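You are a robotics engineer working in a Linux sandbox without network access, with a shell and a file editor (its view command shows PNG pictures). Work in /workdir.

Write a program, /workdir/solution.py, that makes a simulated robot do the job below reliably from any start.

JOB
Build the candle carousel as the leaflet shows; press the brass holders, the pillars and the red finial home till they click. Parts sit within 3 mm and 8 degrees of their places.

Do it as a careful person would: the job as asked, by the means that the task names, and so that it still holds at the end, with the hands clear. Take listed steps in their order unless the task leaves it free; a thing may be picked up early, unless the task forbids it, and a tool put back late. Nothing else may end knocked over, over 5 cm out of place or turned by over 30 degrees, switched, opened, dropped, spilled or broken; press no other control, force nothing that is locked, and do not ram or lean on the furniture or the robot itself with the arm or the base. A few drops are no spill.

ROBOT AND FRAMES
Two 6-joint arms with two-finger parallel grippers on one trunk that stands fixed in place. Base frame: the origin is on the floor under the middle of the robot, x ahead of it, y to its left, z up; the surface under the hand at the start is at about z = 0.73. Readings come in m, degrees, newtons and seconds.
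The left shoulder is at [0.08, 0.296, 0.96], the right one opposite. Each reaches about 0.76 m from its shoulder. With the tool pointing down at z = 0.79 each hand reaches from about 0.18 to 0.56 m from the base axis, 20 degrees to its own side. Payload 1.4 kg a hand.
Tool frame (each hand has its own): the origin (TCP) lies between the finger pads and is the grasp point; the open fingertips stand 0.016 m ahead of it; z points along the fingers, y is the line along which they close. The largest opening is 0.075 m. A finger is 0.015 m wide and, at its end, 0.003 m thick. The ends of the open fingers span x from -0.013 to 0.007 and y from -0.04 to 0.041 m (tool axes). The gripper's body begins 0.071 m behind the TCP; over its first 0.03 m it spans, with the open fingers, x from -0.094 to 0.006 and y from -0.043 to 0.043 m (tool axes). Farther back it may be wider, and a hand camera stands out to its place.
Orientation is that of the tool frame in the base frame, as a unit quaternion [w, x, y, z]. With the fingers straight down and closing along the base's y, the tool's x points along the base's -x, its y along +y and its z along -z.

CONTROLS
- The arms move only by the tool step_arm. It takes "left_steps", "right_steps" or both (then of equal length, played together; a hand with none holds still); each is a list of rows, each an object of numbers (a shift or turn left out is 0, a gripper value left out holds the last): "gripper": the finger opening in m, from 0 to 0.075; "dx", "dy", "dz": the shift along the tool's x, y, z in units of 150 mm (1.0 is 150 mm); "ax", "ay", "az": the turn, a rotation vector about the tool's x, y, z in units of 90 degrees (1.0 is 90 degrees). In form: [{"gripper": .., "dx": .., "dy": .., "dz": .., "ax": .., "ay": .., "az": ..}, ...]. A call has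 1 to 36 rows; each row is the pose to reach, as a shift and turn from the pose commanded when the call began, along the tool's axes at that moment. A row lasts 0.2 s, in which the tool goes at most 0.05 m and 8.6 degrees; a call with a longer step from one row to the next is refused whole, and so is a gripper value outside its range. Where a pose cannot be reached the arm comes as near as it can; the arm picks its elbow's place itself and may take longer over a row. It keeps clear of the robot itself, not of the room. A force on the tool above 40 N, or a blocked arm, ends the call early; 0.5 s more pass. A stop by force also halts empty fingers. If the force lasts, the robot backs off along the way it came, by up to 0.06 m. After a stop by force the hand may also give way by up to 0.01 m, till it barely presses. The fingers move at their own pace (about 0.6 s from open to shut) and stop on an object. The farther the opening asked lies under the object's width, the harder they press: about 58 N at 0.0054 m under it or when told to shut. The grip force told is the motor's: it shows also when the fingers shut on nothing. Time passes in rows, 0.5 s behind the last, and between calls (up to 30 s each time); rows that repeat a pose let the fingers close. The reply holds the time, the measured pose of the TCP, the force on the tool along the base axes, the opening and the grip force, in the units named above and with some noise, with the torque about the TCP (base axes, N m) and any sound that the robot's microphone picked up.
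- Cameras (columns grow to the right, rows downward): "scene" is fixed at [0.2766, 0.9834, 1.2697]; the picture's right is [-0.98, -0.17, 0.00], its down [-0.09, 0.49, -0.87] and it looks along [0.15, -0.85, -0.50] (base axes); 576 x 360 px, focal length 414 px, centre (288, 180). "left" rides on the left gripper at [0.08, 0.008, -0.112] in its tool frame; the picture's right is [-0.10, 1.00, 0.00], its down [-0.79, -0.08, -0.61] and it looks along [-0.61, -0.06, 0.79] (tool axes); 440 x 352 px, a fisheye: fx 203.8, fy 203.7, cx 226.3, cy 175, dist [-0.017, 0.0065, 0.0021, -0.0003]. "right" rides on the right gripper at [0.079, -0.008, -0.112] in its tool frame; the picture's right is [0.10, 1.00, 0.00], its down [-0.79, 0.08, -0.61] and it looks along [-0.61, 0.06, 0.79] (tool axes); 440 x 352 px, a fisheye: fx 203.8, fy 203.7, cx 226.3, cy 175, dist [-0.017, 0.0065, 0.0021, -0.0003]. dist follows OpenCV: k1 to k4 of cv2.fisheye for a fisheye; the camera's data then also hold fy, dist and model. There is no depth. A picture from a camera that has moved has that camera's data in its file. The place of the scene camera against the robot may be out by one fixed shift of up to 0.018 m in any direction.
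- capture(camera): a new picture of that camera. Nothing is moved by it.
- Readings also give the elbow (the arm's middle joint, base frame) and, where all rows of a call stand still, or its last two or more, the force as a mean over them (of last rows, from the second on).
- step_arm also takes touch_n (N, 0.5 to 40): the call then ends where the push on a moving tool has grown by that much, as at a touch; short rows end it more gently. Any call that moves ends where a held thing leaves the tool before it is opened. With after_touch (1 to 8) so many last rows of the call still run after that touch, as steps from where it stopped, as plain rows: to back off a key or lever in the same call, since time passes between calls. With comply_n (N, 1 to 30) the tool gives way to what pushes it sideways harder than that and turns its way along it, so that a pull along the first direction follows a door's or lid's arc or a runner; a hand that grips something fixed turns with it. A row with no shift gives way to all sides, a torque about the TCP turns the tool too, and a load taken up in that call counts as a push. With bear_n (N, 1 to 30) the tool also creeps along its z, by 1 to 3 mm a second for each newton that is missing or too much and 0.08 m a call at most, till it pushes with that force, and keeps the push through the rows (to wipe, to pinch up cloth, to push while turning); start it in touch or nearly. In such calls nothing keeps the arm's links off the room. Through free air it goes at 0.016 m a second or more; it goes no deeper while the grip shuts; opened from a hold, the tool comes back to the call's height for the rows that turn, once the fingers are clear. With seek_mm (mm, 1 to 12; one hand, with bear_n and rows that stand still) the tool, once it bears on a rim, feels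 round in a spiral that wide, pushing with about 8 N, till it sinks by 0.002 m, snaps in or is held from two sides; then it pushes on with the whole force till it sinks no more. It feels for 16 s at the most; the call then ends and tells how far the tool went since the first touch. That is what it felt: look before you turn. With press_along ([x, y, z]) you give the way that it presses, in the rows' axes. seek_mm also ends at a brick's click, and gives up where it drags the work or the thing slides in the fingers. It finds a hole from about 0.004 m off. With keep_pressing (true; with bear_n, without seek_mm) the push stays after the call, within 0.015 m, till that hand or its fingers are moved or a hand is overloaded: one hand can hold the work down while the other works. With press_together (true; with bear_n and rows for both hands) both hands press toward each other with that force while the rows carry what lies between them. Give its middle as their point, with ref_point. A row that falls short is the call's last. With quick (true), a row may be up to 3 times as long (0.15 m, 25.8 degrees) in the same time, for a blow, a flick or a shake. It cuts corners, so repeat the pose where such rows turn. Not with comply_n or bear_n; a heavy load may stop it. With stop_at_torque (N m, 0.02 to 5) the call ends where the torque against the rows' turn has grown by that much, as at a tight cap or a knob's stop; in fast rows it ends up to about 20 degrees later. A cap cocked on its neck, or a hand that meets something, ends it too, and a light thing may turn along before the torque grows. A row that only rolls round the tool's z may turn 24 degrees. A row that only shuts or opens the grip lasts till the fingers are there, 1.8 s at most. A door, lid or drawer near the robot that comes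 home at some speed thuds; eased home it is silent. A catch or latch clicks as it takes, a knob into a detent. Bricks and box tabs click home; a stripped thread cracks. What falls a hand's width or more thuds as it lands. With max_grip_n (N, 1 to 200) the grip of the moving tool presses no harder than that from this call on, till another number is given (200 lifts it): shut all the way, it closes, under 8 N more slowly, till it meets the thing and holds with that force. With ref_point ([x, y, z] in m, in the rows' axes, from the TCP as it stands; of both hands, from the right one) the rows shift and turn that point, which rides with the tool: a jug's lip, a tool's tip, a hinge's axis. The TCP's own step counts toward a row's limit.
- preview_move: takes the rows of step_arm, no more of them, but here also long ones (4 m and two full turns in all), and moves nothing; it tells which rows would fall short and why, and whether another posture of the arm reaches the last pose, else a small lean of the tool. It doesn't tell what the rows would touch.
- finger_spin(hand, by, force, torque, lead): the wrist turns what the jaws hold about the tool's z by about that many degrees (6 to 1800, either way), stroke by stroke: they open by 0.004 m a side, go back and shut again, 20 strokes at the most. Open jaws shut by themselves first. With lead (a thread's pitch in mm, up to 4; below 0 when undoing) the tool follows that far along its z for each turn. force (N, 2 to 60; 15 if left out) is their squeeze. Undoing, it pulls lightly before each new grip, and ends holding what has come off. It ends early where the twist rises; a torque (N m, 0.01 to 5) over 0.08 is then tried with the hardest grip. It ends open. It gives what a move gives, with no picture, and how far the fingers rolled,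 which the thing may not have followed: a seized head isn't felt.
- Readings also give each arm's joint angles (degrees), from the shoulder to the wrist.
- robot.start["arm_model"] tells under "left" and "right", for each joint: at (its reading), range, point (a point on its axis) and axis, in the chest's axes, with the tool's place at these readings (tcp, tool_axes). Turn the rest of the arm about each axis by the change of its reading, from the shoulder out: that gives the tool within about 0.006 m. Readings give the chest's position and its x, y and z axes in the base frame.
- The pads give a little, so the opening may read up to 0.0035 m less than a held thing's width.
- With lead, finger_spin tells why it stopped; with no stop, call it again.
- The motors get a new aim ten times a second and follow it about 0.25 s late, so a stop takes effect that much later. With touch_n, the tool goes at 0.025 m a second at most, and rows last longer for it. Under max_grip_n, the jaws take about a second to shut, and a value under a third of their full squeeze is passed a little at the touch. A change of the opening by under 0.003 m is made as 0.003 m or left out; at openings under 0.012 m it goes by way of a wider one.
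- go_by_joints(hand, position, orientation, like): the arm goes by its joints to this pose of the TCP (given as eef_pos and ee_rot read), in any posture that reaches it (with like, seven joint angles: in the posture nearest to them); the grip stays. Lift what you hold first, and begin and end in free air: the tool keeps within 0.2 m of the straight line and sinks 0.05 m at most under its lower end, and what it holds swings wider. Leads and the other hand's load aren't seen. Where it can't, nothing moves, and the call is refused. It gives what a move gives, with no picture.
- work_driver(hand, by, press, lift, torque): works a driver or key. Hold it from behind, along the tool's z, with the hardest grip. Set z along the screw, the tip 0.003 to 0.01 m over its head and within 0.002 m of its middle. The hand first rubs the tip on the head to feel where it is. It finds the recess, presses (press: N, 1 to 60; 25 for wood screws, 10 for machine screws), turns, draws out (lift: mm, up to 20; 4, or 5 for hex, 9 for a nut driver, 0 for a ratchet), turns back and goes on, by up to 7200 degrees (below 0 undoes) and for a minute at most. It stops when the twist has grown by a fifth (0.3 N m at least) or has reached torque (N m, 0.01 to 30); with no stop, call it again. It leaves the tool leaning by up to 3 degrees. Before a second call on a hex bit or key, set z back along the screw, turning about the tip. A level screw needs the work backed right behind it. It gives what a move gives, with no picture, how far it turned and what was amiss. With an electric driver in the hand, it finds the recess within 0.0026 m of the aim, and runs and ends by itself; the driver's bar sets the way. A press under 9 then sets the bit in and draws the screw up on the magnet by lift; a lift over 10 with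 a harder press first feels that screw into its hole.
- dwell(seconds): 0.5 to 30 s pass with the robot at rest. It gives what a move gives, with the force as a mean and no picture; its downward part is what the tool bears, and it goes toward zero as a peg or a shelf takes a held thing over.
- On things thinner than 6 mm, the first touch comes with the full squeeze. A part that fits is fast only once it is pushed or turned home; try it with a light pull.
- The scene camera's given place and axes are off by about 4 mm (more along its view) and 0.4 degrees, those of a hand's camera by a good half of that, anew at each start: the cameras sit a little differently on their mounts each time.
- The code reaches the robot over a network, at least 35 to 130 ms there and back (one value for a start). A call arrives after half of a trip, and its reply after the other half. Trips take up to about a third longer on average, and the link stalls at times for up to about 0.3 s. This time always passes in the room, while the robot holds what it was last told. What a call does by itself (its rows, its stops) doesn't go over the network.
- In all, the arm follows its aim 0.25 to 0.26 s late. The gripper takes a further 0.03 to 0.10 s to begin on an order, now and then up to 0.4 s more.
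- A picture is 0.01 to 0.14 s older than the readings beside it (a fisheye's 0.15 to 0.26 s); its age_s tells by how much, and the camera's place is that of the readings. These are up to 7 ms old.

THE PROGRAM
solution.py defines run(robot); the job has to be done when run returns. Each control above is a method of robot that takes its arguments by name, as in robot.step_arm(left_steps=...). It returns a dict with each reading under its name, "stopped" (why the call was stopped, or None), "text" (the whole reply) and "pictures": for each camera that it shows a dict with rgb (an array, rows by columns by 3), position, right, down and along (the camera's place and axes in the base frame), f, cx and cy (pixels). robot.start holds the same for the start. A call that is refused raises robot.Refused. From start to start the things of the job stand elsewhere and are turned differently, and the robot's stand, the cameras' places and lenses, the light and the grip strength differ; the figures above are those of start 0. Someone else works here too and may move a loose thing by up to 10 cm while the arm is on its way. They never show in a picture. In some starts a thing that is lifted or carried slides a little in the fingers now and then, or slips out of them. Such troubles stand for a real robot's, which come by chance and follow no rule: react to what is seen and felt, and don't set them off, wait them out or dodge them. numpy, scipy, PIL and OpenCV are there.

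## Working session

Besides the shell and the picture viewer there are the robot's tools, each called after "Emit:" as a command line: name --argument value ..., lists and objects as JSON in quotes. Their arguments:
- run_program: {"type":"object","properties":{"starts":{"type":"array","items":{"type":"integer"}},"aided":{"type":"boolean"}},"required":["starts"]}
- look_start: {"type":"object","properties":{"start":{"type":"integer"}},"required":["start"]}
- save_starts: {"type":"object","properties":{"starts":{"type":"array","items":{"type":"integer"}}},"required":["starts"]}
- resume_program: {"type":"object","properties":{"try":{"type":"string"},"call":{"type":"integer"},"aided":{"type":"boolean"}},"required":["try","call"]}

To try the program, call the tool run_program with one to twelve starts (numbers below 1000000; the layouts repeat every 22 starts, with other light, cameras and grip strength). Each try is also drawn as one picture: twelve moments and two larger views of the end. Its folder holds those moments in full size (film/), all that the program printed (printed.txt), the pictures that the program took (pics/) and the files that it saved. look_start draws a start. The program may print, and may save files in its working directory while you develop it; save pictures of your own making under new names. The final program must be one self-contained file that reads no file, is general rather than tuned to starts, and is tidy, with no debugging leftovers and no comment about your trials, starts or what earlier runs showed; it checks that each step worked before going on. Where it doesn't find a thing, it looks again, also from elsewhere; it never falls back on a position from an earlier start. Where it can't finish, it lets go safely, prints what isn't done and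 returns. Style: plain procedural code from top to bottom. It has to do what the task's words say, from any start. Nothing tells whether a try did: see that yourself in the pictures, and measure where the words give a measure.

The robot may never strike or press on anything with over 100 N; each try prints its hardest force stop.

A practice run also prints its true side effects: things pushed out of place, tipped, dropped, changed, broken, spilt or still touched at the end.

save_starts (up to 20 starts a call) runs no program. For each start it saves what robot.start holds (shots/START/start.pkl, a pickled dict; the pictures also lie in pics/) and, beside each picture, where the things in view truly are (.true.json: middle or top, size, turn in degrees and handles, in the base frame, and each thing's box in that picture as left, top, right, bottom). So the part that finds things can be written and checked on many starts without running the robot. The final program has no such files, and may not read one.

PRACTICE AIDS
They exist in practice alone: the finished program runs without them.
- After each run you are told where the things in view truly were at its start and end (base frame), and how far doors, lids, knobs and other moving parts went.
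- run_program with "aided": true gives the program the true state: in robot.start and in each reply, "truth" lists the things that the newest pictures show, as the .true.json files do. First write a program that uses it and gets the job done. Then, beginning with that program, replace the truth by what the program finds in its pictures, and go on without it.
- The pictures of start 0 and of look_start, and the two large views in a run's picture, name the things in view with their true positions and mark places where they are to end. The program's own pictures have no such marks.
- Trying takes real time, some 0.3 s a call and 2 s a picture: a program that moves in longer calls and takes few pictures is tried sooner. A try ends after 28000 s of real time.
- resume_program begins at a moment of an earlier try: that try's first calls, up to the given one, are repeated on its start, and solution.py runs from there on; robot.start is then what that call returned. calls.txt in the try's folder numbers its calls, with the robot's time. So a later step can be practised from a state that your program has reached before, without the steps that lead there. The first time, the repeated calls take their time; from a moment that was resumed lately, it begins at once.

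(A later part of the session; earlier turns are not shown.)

```bash
cd /workdir && ls src exp tmp runs && wc -l src/*.py && cat build.py
```

```text
exp:
common.py
debug.py
e1.py
e2.py
e3.py
e4.py
e5.py
e6.py
e7.py
e8.py
full.py
steps.py

runs:
002_start1
004_start0
005_start6
006_start6
007_start6
008_start6
009_start6
009_start7
010_start6
011_start6
012_start6
013_start6
014_start2
014_start7
015_start6
016_start6
017_start6
018_start6
019_start6
020_start1
020_start10
020_start11
020_start19
020_start21
020_start4
021_start10

src:
10_math.py
20_model.py
30_vision.py
40_space.py
50_arm.py
60_watch.py
70_find.py
72_seek.py
80_plan.py
85_handle.py
87_turn.py
90_run.py

tmp:
a.png
b.png
body.py
c.png
crops.py
d1.py
d2.py
d3.py
d4.py
f1.py
f2.py
f3.py
fake.py
fl.pkl
fl.py
fl2.py
h1.py
k1.py
kin0.py
lay.py
mont.py
p1.py
p2.py
p3.py
plan.py
r2.py
rect.py
s1.py
s2.py
s3.py
s4.py
shape.py
show.py
t1.py
t2.py
t3.py
t4.py
t5.py
t6.py
truth.py
v1.py
w1.py
world.py
  151 src/10_math.py
  100 src/20_model.py
  295 src/30_vision.py
  140 src/40_space.py
  275 src/50_arm.py
   39 src/60_watch.py
   79 src/70_find.py
  229 src/72_seek.py
  126 src/80_plan.py
  280 src/85_handle.py
   53 src/87_turn.py
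   88 src/90_run.py
 1855 total
import glob,sys,re
src=''.join(open(f).read() for f in sorted(glob.glob('/workdir/src/*.py')))
dbg=open('/workdir/exp/debug.py').read()
open('/workdir/lib.py','w').write(src+dbg)
if sys.argv[1:]==['final']:
    out=''.join(l for l in src.splitlines(True) if not l.rstrip().endswith('#D')).replace(' as refusal:',':')
else: out=src+dbg+''.join(open(f).read() for f in sys.argv[1:])
open('/workdir/solution.py','w').write(out.rstrip()+'\n')
```

```bash
cd /workdir && cat src/00*.py src/10_math.py src/20_model.py src/30_vision.py 2>/dev/null
```

```text
"""Builds the candle carousel from its kit with two soft arms and their hand cameras.

Every picture is matched against a model of the kit, which tells where the camera, and so the hand, truly is.
Parts are found by colour and measured by their edges. Lengths are in metres unless a table says mm.
"""
import functools

import cv2
import numpy as np
from scipy.linalg import block_diag
from scipy.spatial.transform import Rotation

# ---------------------------------------------------------------- poses

UP = np.array([0., 0., 1.])
RNG = np.random.default_rng(0)
WORLD = {}  # the things, by name
ARM = {}  # what is known of each arm


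def norm(v):
    return np.linalg.norm(v, axis=-1)


def unit(v):
    return v / (norm(v)[..., None] + 1e-12)


def turn(v):
    return Rotation.from_rotvec(v).as_matrix()


def rotvec(R):
    return Rotation.from_matrix(R).as_rotvec()


def angle(a, b):
    return np.degrees(np.arccos(np.clip(np.sum(unit(a) * unit(b), -1), -1, 1)))


def pose(o=(0, 0, 0), R=np.eye(3)):
    o, R = np.asarray(o, float), np.asarray(R, float)
    T = np.zeros(np.broadcast_shapes(o.shape[:-1], R.shape[:-2]) + (4, 4))
    T[..., :3, :3], T[..., :3, 3], T[..., 3, 3] = R, o, 1
    return T


def spin(axis, a):
    """Poses that turn by the angles a about the x, y or z axis (0, 1 or 2)."""
    a = np.asarray(a, float)
    i, j = (axis + 1) % 3, (axis + 2) % 3
    T = pose(np.zeros(a.shape + (3,)))
    T[..., i, i] = T[..., j, j] = np.cos(a)
    T[..., j, i], T[..., i, j] = np.sin(a), -np.sin(a)
    return T


def inv(T):
    R = np.swapaxes(T[..., :3, :3], -1, -2)
    return pose(-(R @ T[..., :3, 3:])[..., 0], R)


def apply(T, X):
    return np.asarray(X, float) @ np.swapaxes(T[..., :3, :3], -1, -2) + (T[..., None, :3, 3] if T.ndim > 2 else T[:3, 3])


def moved(T, x):
    """T shifted by x[:3] and turned by x[3:] about its own origin, in world axes."""
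    return pose(T[:3, 3] + x[:3], turn(x[3:]) @ T[:3, :3])


def change(T0, T1):
    return np.r_[T1[:3, 3] - T0[:3, 3], rotvec(T1[:3, :3] @ T0[:3, :3].T)]


def aligned(a, b):
    """The smallest turn that takes the direction a to b."""
    return turn(unit(np.cross(a, b) + 1e-9) * np.radians(angle(a, b)))


def spread(shift, rotation):
    """A pose covariance from standard deviations in mm and degrees."""
    return np.diag(np.r_[np.broadcast_to(shift, 3) / 1000, np.radians(np.broadcast_to(rotation, 3))] ** 2)


# ---------------------------------------------------------------- arm kinematics

SIDE = {'left': 1, 'right': -1}
OTHER = {'left': 'right', 'right': 'left'}
SHOULDER = {hand: np.array([.06, .3 * side, .96]) for hand, side in SIDE.items()}
LOW = np.radians([-120, -80, 30, -85, -84, -114])
HIGH = np.radians([120, 112, 165, 85, 84, 114])
LINKS = [(0, 0, 0), (.02, 0, 0), (0, 0, .264), (-.06, 0, .245), (0, 0, .074), (0, 0, 0)]
AXES = [2, 1, 1, 1, 0, 2]
TCP = np.array([.044, 0, .1663])


def shoulder(hand):
    return SHOULDER[hand] + ARM[hand]['error'][6:9]


def chain(hand, q):
    """The frames of the six joints and of the tool."""
    T, frames = pose(shoulder(hand)), []
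    for j in range(6):
        T = T @ pose(LINKS[j]) @ spin(AXES[j], q[..., j])
        frames.append(T)
    return frames + [T @ pose(TCP)]


def forward(hand, q):
    return chain(hand, q)[-1]


def jacobian(hand, q, point):
    frames = chain(hand, q)
    axes = np.array([T[:3, a] for T, a in zip(frames, AXES)])
    return np.vstack([np.cross(axes, point - np.array([T[:3, 3] for T in frames[:6]])).T, axes.T])


def inverse(hand, T):
    """Joint angles for tool poses; where the arm is too short, its elbow is straight and beyond the limit."""
    w = T[..., :3, 3] - T[..., :3, :3] @ TCP - shoulder(hand)
    q1 = np.arctan2(w[..., 1], w[..., 0])
    M = spin(2, -q1) @ T
    pitch = np.arctan2(-M[..., 2, 2], M[..., 0, 2]) + np.pi / 2
    x = np.hypot(w[..., 0], w[..., 1]) - .02 - .074 * np.sin(pitch)
    z = w[..., 2] - .074 * np.cos(pitch)
    upper, lower = .264, np.hypot(.06, .245)
    c = (x * x + z * z - upper ** 2 - lower ** 2) / (2 * upper * lower)
    bend = np.arccos(np.clip(c, -1, 1))
    q2 = np.arctan2(x, z) - np.arctan2(lower * np.sin(bend), upper + lower * np.cos(bend))
    q3 = bend + np.arctan2(.06, .245)
    q5 = np.arcsin(np.clip(-M[..., 1, 2], -1, 1))
    return np.stack([q1, q2, q3, pitch - q2 - q3, q5, np.arctan2(M[..., 1, 0], M[..., 1, 1])], -1)


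def leeway(q):
    """Degrees to the nearest joint limit."""
    return np.degrees(np.minimum(q - LOW, HIGH - q).min(-1))


def pointing(point, yaw, tilt):
    """The tool pose whose fingers lean `tilt` degrees from straight down toward the bearing `yaw`."""
    return pose(point) @ spin(2, np.radians(yaw)) @ spin(1, np.radians(180 - np.asarray(tilt)))


def bearing(hand, point):
    return np.degrees(np.arctan2(point[1] - shoulder(hand)[1], point[0] - shoulder(hand)[0]))


# ---------------------------------------------------------------- the kit (mm)

# log(red / green), log(green / blue) and log brightness of each material against the mat, and how much its hue, warmth and brightness vary
MATERIALS = {'mat': (0, 0, 0, .015, .05, .25), 'table': (.34, .26, -.3, .035, .09, .3), 'base': (.3, .06, -.3, .02, .06, .2),
             'rack': (.14, .17, .05, .022, .06, .3), 'wood': (.44, .52, -.55, .03, .09, .25), 'brass': (.3, .72, -.6, .075, .1, .42),
             'red': (1.15, .15, -.9, .1, .13, .36), 'green': (-.39, .59, -1, .09, .09, .25), 'white': (.06, -.01, .1, .022, .04, .3),
             'steel': (.17, .06, -.3, .018, .05, .25), 'room': (.3, .2, -.9, .1, .2, .6)}


def lathe(colour, profile, at=(0, 0, 0), holes=(), role='seen'):
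    """A turned body from its (radius, height) profile; holes are (x, y, z, radius), and those at z = 0 face down."""
    P = np.array(profile, float) / 1000
    solids = [(max(a[0], b[0]), a[1], b[1]) for a, b in zip(P[:-1], P[1:]) if b[1] > a[1] + .001]
    return dict(colour=colour, profile=P, T=pose(np.array(at) / 1000), holes=np.reshape(holes, (-1, 4)) / 1000, role=role, solids=solids,
                middle=UP * (P[:, 1].min() + P[:, 1].max()) / 2, reach=np.hypot(P[:, 0].max(), np.ptp(P[:, 1]) / 2))


def block(colour, size, at=(0, 0, 0), holes=(), role='seen'):
    """A box that stands on the point `at`."""
    size = np.array(size) / 1000
    return dict(colour=colour, size=size, T=pose(np.array(at) / 1000), holes=np.reshape(holes, (-1, 4)) / 1000, role=role,
                middle=UP * size[2] / 2, reach=norm(size) / 2)


def plate(colour, half, T):
    """A flat convex blade from the corners on its y > 0 side."""
    corners = np.array([(x, -y, 0) for x, y in half] + [(x, y, 0) for x, y in half[::-1]]) / 1000
    return dict(colour=colour, corners=corners, T=T, holes=(), role='thin', middle=corners.mean(0), reach=norm(corners - corners.mean(0)).max())


def disc(radius, low, high):
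    return [(0, low), (radius, low), (radius, high), (0, high)]


MAT = .742
TABLE = .73
HOLDER_HOLES = [(61, 61), (61, -61), (-61, 61), (-61, -61)]
PILLAR_HOLES = [(0, 66), (0, -66)]
FIR_HOLES = [(31 * np.cos(a), 31 * np.sin(a)) for a in np.radians([60, 180, 300])]
SHAPES = {
    'kit': [block('mat', (340, 800, 12), (-20, 0, -12)),
            block('table', (800, 1100, 30), (165, -105, -42), role='backdrop'),
            block('room', (400, 1100, 70), (375, -105, -12), role='solid'),
            block('room', (400, 1100, 330), (405, -105, -12), role='solid'),
            block('room', (1600, 200, 1000), (-200, -685, -100), role='solid'),
            block('rack', (30, 220, 12), (-135, 260, 0), [(0, y, 12, 4.7) for y in (-90, -30, 30, 90)]),
            block('rack', (30, 160, 12), (-70, -230, 0), [(0, y, 12, 3.25) for y in (-60, 0, 60)]),
            block('rack', (30, 220, 15), (-145, -260, 0)),
            block('rack', (30, 105, 14), (25, -197.5, 0)),
            block('rack', (60, 60, 20), (25, -330, 0), [(0, 0, 20, 4.7)]),
            block('rack', (44, 10, 12.5), (118, -195, 0)),
            block('rack', (44, 10, 12.5), (118, -285, 0))],
    'base': [lathe('base', disc(107.6, 2.6, 20), holes=[(x, y, 20, 4.2) for x, y in HOLDER_HOLES + PILLAR_HOLES]),
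             lathe('brass', disc(9.8, 19, 29.7))],
    'holder': [lathe('brass', [(0, 0), (2.3, 0), (3.7, 1.7), (3.7, 9.2), (14.8, 9.2), (14.8, 12.2), (10.7, 12.2), (10.7, 28), (7.8, 28), (7.8, 12.2), (0, 12.2)])],
    'pillar': [lathe('wood', [(0, 0), (2.3, 0), (3.9, 1.7), (3.9, 11), (9, 11), (9, 25), (7.6, 29.5), (9, 34), (7.6, 39.5), (8.5, 44), (8.5, 94),
                              (7.6, 99), (9, 104), (7.6, 109), (9, 113), (9, 126), (2.5, 126), (2.5, 136), (1, 140), (0, 140)])],
    'turntable': [lathe('white', disc(48.2, 26.6, 34), holes=[(x, y, 34, 3) for x, y in FIR_HOLES]),
                  lathe('steel', [(0, 0), (.8, 0), (3.9, 4.5), (3.9, 30), (3.5, 30), (3.5, 146), (2, 146), (2, 184.5), (1, 186), (0, 186)])],
    'fir': [lathe('green', [(0, 16), (13, 16), (13, 25), (8.3, 32), (10.5, 32), (10.5, 37), (6, 45), (7.3, 45), (7.3, 47.5), (.6, 60), (0, 60)]),
            lathe('wood', [(0, 0), (1.2, 0), (2.5, 1.5), (2.5, 7), (6.5, 7), (6.5, 16), (0, 16)])],
    'candle': [lathe('red', [(0, 0), (7, 0), (7, 57.7), (1.8, 65), (0, 65)])],
    'crossbar': [block('red', (24, 160, 10.3), holes=[(0, -66, 10.3, 3.1), (0, 0, 10.3, 4.1), (0, 66, 10.3, 3.1)])],
    'fan': [lathe('wood', disc(15, 0, 31), holes=[(0, 0, 31, 2.45), (0, 0, 0, 2.45)]), lathe('rack', disc(93, 4, 14.5), role='solid')]
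    + [plate('rack', [(14, 4.6), (81.1, 17.1), (93, 10.2)], spin(2, a) @ pose(UP * .011) @ spin(0, .422)) for a in np.radians(range(0, 360, 36))],
    'finial': [lathe('red', [(0, 0), (9.8, 0), (9.8, 13), (5.1, 19.2), (.7, 30), (0, 30)], holes=[(0, 0, 0, 2.3)])],
}


def add(name, T, parent=None):
    """Enters a thing, or its new pose T; it rides on its parent, which is a thing or a hand."""
    thing = WORLD.setdefault(name, dict(kind=name.split()[0], views=[], seated=False, troubles=0))
    thing.update(T=T if parent is None else inv(where(parent)) @ T, parent=parent)


def where(name):
    if name in SIDE:
        return ARM[name]['T']
    thing = WORLD[name]
    return thing['T'] if thing['parent'] is None else where(thing['parent']) @ thing['T']


def put(name, T):
    add(name, T, WORLD[name]['parent'])


def family(name):
    """The thing and all that it rides on."""
    return [name] + (family(WORLD[name]['parent']) if name in WORLD and WORLD[name]['parent'] else [])


def bodies(roles, without=()):
    found = []
    for name, thing in WORLD.items():
        T, names = where(name), family(name)
        if not set(names) & set(without):
            found += [dict(b, T=T @ b['T'], names=names) for b in SHAPES[thing['kind']] if b['role'] in roles]
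    return found


# ---------------------------------------------------------------- cameras

VISIBLE = ('seen', 'thin', 'backdrop')


def project(view, X, T=None):
    T = view['T'] if T is None else T
    Y = (X - T[:3, 3]) @ T[:3, :3]
    r = np.hypot(Y[..., 0], Y[..., 1]) + 1e-12
    t = np.arctan2(r, Y[..., 2])
    return Y[..., :2] * (t * np.polyval(view['lens'], t * t) / r)[..., None] * view['f'] + view['centre']


def rays(view, uv):
    xy = (np.asarray(uv, float) - view['centre']) / view['f']
    t = d = norm(xy) + 1e-12
    for _ in range(5):
        t = d / np.polyval(view['lens'], t * t)
    return np.concatenate([xy * (np.sin(t) / d)[..., None], np.cos(t)[..., None]], -1) @ view['T'][:3, :3].T


def lookup(image, uv):
    flat = uv.reshape(len(uv), -1, 2).astype(np.float32)
    return cv2.remap(image, flat, None, cv2.INTER_LINEAR, borderMode=cv2.BORDER_REPLICATE).reshape(uv.shape[:-1] + image.shape[2:])


def develop(picture):
    """A view: the picture with its lens, its log colours and the mask of its usable pixels."""
    image = np.ascontiguousarray(picture['rgb'][..., :3]).astype(np.float32)
    log = np.log(cv2.GaussianBlur(image, (0, 0), .6) + 10)
    y, x = np.mgrid[:image.shape[0], :image.shape[1]]
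    mask = (np.hypot(x - picture['cx'], y - picture['cy']) < 206) & (x > 4) & (x < image.shape[1] - 5) & (y > 4) & (y < 223)
    return dict(image=image, colours=np.dstack([log[..., 0] - log[..., 1], log[..., 1] - log[..., 2], log.mean(2)]),
                mask=mask.astype(np.uint8), f=np.array([picture['f'], picture['fy']]), centre=np.array([picture['cx'], picture['cy']]),
                lens=np.r_[picture['dist'][::-1], 1])


def hide(view, X, border):
    """Takes the hull of the points X out of the view's mask."""
    X = X[(X - view['T'][:3, 3]) @ view['T'][:3, 2] > .005]
    if len(X):
        hull = cv2.convexHull(project(view, X).round().astype(np.int32))
        cv2.fillConvexPoly(view['mask'], hull, 0)
        cv2.polylines(view['mask'], [hull], True, 0, 2 * border - 1)


# ---------------------------------------------------------------- the model's edges in a picture

def hit(body, eye, D):
    """Distance along the unit rays D at which they enter the body."""
    T, t = body['T'], np.full(len(D), np.inf)
    m = apply(T, body['middle']) - eye
    near = np.nonzero(m @ m - np.maximum(D @ m, 0) ** 2 < body['reach'] ** 2)[0]
    if not len(near):
        return t
    e, d = (eye - T[:3, 3]) @ T[:3, :3], D[near] @ T[:3, :3]
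    with np.errstate(all='ignore'):
        if 'size' in body:
            t0, t1 = (body['middle'] - body['size'] / 2 - e) / d, (body['middle'] + body['size'] / 2 - e) / d
            enter = np.minimum(t0, t1).max(1)
            t[near] = np.where((enter < np.maximum(t0, t1).min(1)) & (enter > 0), enter, np.inf)
            return t
        if 'corners' in body:
            s, C = -e[2] / d[:, 2], body['corners']
            inward = np.cross(UP, np.roll(C, -1, 0) - C)
            t[near] = np.where((s > 0) & ((e + s[:, None] * d) @ inward.T > (C * inward).sum(1)).all(1), s, np.inf)
            return t
        r0, z0 = body['profile'][:-1].T
        dr, dz = np.diff(body['profile'], axis=0).T
        dx, dy, dw = d.T[:, :, None]
        flat = np.abs(dz) < 1e-6
        k = dr / np.where(flat, 1, dz)
        q = r0 + k * (e[2] - z0)
        A, B, C = dx * dx + dy * dy - (k * dw) ** 2, e[0] * dx + e[1] * dy - q * k * dw, e[0] ** 2 + e[1] ** 2 - q * q
        s = np.where(flat, (z0 - e[2]) / dw, (-B - np.sign(dz) * np.sqrt(B * B - A * C)) / A)
        f = np.where(flat, (np.hypot(e[0] + s * dx, e[1] + s * dy) - r0) / dr, (e[2] + s * dw - z0) / dz)
        t[near] = np.where((f >= 0) & (f <= 1) & (s > 0), s, np.inf).min(1)
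    return t


def cast(scene, eye, D):
    t = np.stack([hit(body, eye, D) for body in scene])
    return t.min(0), np.where(np.isfinite(t.min(0)), t.argmin(0), -1)


def edge_rows(X, tangent, outward, kind):
    return np.column_stack([X, np.broadcast_to(tangent, X.shape), np.broadcast_to(outward, X.shape), np.broadcast_to(kind, len(X))])


def fractions(length, step, least=1):
    n = max(least, int(length / step))
    return (np.arange(n)[:, None] + .5) / n


def ring(radius, step):
    a = 2 * np.pi * fractions(2 * np.pi * radius, step, 10)[:, 0]
    return np.stack([np.cos(a), np.sin(a), 0 * a], 1), np.stack([-np.sin(a), np.cos(a), 0 * a], 1)


def block_outline(body, e, step):
    rows, axis, half = [np.zeros((0, 10))], np.eye(3), body['size'] / 2
    for i, j, k in ((0, 1, 2), (1, 2, 0), (2, 0, 1)):
        for a, b in ((1, 1), (1, -1), (-1, 1), (-1, -1)):
            p = body['middle'] + a * half[j] * axis[j] + b * half[k] * axis[k]
            faces = int(a * (e - p)[j] > 0) + int(b * (e - p)[k] > 0)
            if faces:
                along = 2 * fractions(2 * half[i], step * (2 if half[i] > .15 else 1)) - 1
                rows.append(edge_rows(p + along * half[i] * axis[i], axis[i], a * axis[j] + b * axis[k], faces - 1))
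    return rows


def lathe_outline(body, e, step):
    rows, P = [np.zeros((0, 10))], body['profile']
    d = np.diff(P, axis=0)
    N = unit(np.stack([d[:, 1], -d[:, 0]], 1))
    for i, (r, z) in enumerate(P[:-1]):
        if i and r > 0:
            U, tangent = ring(r, step)
            sight = np.stack([U @ e - r, np.full(len(U), e[2] - z)], 1)
            before, after, m = sight @ N[i - 1] > 0, sight @ N[i] > 0, N[i - 1] + N[i]
            rim = (before != after) & (d[i - 1, 0] * d[i, 1] > d[i - 1, 1] * d[i, 0])
            keep = rim | (before & after & (N[i - 1] @ N[i] < .5))
            rows.append(edge_rows(r * U + z * UP, tangent, m[0] * U + m[1] * UP, 1 - rim)[keep])
        if N[i, 0] > 1e-3 and norm(d[i]) > step / 2:
            cosine = (r - N[i, 1] * (e[2] - z) / N[i, 0]) / (np.hypot(e[0], e[1]) + 1e-9)
            S = P[i] + fractions(norm(d[i]), step) * d[i]
            for side in (-1, 1) if abs(cosine) < 1 else ():
                a = np.arctan2(e[1], e[0]) + side * np.arccos(cosine)
                U = np.array([np.cos(a), np.sin(a), 0])
                rows.append(edge_rows(S[:, :1] * U + S[:, 1:] * UP, unit(d[i, 0] * U + d[i, 1] * UP), N[i, 0] * U + N[i, 1] * UP, 0))
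    return rows


def plate_outline(body, e, step):
    C = body['corners']
    return [edge_rows(a + d * fractions(norm(d), 2 * step), unit(d), np.cross(d, UP), 0) for a, d in zip(C[:-1], np.diff(C, axis=0))]


def outline(body, eye, step):
    """Rows of place, tangent, outward direction and kind (0 silhouette, 1 crease, 2 hole) along a body's edges."""
    T = body['T']
    e = (eye - T[:3, 3]) @ T[:3, :3]
    rows = (block_outline if 'size' in body else lathe_outline if 'profile' in body else plate_outline)(body, e, step)
    for x, y, z, r in body['holes']:
        if (e[2] > z) == (z > 0):
            U, tangent = ring(r, min(step, .002))
            rows.append(edge_rows(r * U + [x, y, z], tangent, U, 2))
    rows = np.vstack(rows)
    return np.column_stack([apply(T, rows[:, :3]), rows[:, 3:6] @ T[:3, :3].T, rows[:, 6:9] @ T[:3, :3].T, rows[:, 9]])


def edges(view, scene, chosen, pixels=3.):
    """The visible edge points of the chosen bodies, with the colour step expected across each."""
    eye, rows = view['T'][:3, 3], []
    for i in chosen:
        found = outline(scene[i], eye, pixels * max(norm(apply(scene[i]['T'], scene[i]['middle']) - eye), .1) / view['f'][0])
        rows.append(np.column_stack([found, np.full(len(found), i)]))
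    rows = np.vstack(rows)
    u, v = np.clip(project(view, rows[:, :3]).round().astype(int), 0, np.array(view['mask'].shape[::-1]) - 1).T
    rows = rows[view['mask'][v, u] > 0]
    X, kind, body = rows[:, :3], rows[:, 9], rows[:, 10].astype(int)
    side = unit(np.cross(X - eye, rows[:, 3:6]))
    side *= np.where((side * rows[:, 6:9]).sum(1) < 0, -1, 1)[:, None]
    t, behind = cast(scene, eye, unit(unit(X - eye) + side * (kind == 0)[:, None] * .3 / view['f'][0]))
    colours = np.array([MATERIALS[b['colour']][:3] for b in scene] + [MATERIALS['room'][:3]], float)
    want = colours[behind] - colours[body]
    want[kind == 1], want[kind == 2] = 0, (0, 0, 2)
    keep = t > norm(X - eye) - .001
    return dict(X=X[keep], side=side[keep], want=want[keep], body=body[keep], kind=kind[keep])


def geometry(view, edge):
    """Each edge point's pixel, its normal in the picture, and the shift along that normal for a shift of the point."""
    X = edge['X']
    uv = project(view, X)
    J = (project(view, X[:, None] + 1e-5 * np.eye(3)) - uv[:, None]) / 1e-5
    normal = unit(np.einsum('ni,nij->nj', np.cross(edge['side'], unit(X - view['T'][:3, 3])), J)[:, ::-1] * [1, -1])
    gain = np.einsum('nij,nj->ni', J, normal)
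    sign = np.sign((gain * edge['side']).sum(1))[:, None]
    return uv, normal * sign, gain * sign


def likeness(step, want):
    """How much a colour step looks like the expected one, from 0 to 1."""
    want, step = want * [1, 1, .35], step * [1, 1, .5]
    size, plain = norm(want), .6 * norm(step)
    s = np.where(size > .2, np.maximum((step * want).sum(-1) / (size + 1e-6), .35 * plain), plain)
    return s * s / (s * s + .07 ** 2 + (.15 * size) ** 2)


def search(view, edge, sigma):
    """For each edge point: the offset in pixels of the picture's best edge along the normal, its quality, and the gain."""
    if not len(edge['X']):
        return np.zeros(0), np.zeros(0), np.zeros((0, 3))
    uv, normal, gain = geometry(view, edge)
    n = 2 * int(np.ceil(2.5 * sigma) + 3)
    d = np.arange(-n, n + 1) / 2
    P, beside = uv[:, None] + d[:, None] * normal[:, None], .8 * (normal[:, ::-1] * [1, -1])[:, None]
    F = (lookup(view['colours'], P + beside) + lookup(view['colours'], P - beside)) / 2
    C = lookup(view['image'], P + beside) + lookup(view['image'], P - beside) + lookup(view['image'], P)
    G = norm(C[:, 4:] - C[:, :-4] + C[:, 3:-1] - C[:, 1:-3])
    peak = np.pad((G[:, 1:-1] >= G[:, :-2]) & (G[:, 1:-1] > G[:, 2:]), ((0, 0), (1, 1)))
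    quality = likeness(F[:, 4:] - F[:, :-4], edge['want'][:, None]) * peak * (lookup(view['mask'], P[:, 2:-2]) > 0)
    k = np.clip((quality * np.exp(-.5 * (d[2:-2] / sigma) ** 2)).argmax(1), 1, len(d) - 6)
    i = np.arange(len(k))
    a, b, c = G[i, k - 1], G[i, k], G[i, k + 1]
    return d[k + 2] + .5 * np.clip(.5 * (a - c) / (a - 2 * b + c - 1e-6), -.5, .5), quality[i, k], gain


def twist(gain, X, T):
    return np.hstack([gain, np.cross(X - T[:3, 3], gain)])


def solve(J, d, quality, sigma, prior, offset):
    """The robust step x that explains the edge offsets d = J x, and its covariance; the estimate is `offset` from its prior."""
    x = np.zeros(len(prior))
    for _ in range(4):
        w = quality / (1 + ((d - J @ x) / (.4 * sigma)) ** 2) / sigma ** 2
        cov = np.linalg.inv(J.T @ (w[:, None] * J) + prior)
        x = cov @ (J.T @ (w * d) - prior @ offset)
    return x, cov


def scatter(pairs, cov, pivot=None):
    """Tries many moves drawn from cov, of the camera or else of the edges about a pivot; returns the best."""
    cases, root = [], np.linalg.cholesky(cov)
    for view, edge in pairs:
        use = RNG.permutation(np.nonzero(norm(edge['want'] * [1, 1, .35]) > .2)[0])[:300]
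        if len(use):
            uv, normal, _ = geometry(view, edge)
            X, T = edge['X'][use], view['T'] if pivot is None else pivot
            flow = np.stack([project(view, X + 1e-5 * (x[:3] + np.cross(x[3:], X - T[:3, 3]))) - uv[use] for x in np.eye(6)]) / 1e-5
            cases.append((view, uv[use], normal[use], edge['want'][use], root.T @ flow.reshape(6, -1) * (-1 if pivot is None else 1)))
    z = np.vstack([np.zeros(6), RNG.standard_normal((2000, 6))])
    for gap, shrink in ((4, .35), (3, .18), (2, .08), (1.5, 0)) if cases else ():
        scores = []
        for view, uv, normal, want, flow in cases:
            F, P = cv2.GaussianBlur(view['colours'], (0, 0), gap / 2), uv + (z @ flow).reshape(len(z), -1, 2)
            scores.append(np.where(lookup(view['mask'], P) > 0, likeness(lookup(F, P + gap * normal) - lookup(F, P - gap * normal), want), .3))
        best = z[np.argsort(.002 * (z * z).sum(1) - np.hstack(scores).mean(1))[:16]]
        z = np.vstack([best, np.repeat(best, 25, 0) + shrink * RNG.standard_normal((400, 6))])
    return root @ z[0]


def locate(view, cov, base_cov):
    """Refines the camera's pose against the kit and what is built, and with it the pose of the loose base."""
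    start, base = view['T'], where('base')
    prior = np.linalg.inv(np.block([[cov, np.zeros((6, 6))], [np.zeros((6, 6)), base_cov]]))
    scene = bodies(VISIBLE)
    chosen = [i for i, b in enumerate(scene) if b['role'] != 'backdrop' and 'kit' in b['names']]
    if np.trace(cov[3:, 3:]) > np.radians(.5) ** 2:
        view['T'] = moved(start, scatter([(view, edges(view, scene, chosen, 4))], 2 * cov))
    for sigma in (3, 1.5, 1):
        edge = edges(view, scene, chosen)
        d, quality, gain = search(view, edge, sigma)
        on_base = np.array(['base' in b['names'] for b in scene])[edge['body'], None]
        J = np.hstack([-twist(gain, edge['X'], view['T']), twist(gain, edge['X'], where('base')) * on_base])
        x, left = solve(J, d, quality, sigma, prior, np.r_[change(start, view['T']), change(base, where('base'))])
        view['T'] = moved(view['T'], x[:6])
        put('base', moved(where('base'), x[6:]))
        scene = bodies(VISIBLE)
    view['cov'], view['fit'] = left[:6, :6], np.sum(quality * (np.abs(d - J @ x) < 1)) / (len(d) + 20)


def fit(free, views, wide=False):
    """Refines the poses of things together; `free` tells the covariance of each, and may also name the hand of a fresh view.
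    Returns the share of the first thing's edges that were found."""
    cameras = {view['hand']: view for view in views if view['hand'] in free}
    start = {key: cameras[key]['T'] if key in cameras else WORLD[key]['T'] for key in free}
    prior, first = np.linalg.inv(block_diag(*free.values())), next(iter(free))
    for sigma in (None, 2.5, 1.5, 1, 1)[0 if wide else 1:]:
        scene, now = bodies(VISIBLE), {key: cameras[key]['T'] if key in cameras else where(key) for key in free}
        chosen = [i for i, b in enumerate(scene) if b['names'][0] in (free if sigma else [first])]
        pairs = [(view, edges(view, scene, chosen, 2)) for view in views]
        if sigma is None:
            put(first, moved(now[first], scatter(pairs, free[first], now[first])))
            continue
        rows = []
        for view, edge in pairs:
            d, quality, gain = search(view, edge, sigma)
            rides = [np.array([key in b['names'] for b in scene])[edge['body']] - 1. * (key == view['hand']) for key in free]
            own = np.array([b['names'][0] == first for b in scene])[edge['body']] & (edge['kind'] != 1)
            rows.append((d, quality * np.where(edge['kind'] == 1, .3, 1), own, np.hstack([twist(gain, edge['X'], now[key]) * r[:, None] for key, r in zip(free, rides)])))
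        d, quality, own, J = [np.concatenate(a) for a in zip(*rows)]
        offset = [change(start[key] if key in cameras else now[key] @ inv(WORLD[key]['T']) @ start[key], now[key]) for key in free]
        x, _ = solve(J, d, quality, sigma, prior, np.concatenate(offset))
        for key, step in sorted(zip(free, x.reshape(-1, 6)), key=lambda item: -len(family(item[0]))):
            if key in cameras:
                cameras[key]['T'] = moved(now[key], step)
                follow(key, cameras[key])
            else:
                put(key, moved(now[key], step))
    return np.sum((quality * (np.abs(d - J @ x) < 1))[own]) / (own.sum() + 3)
```

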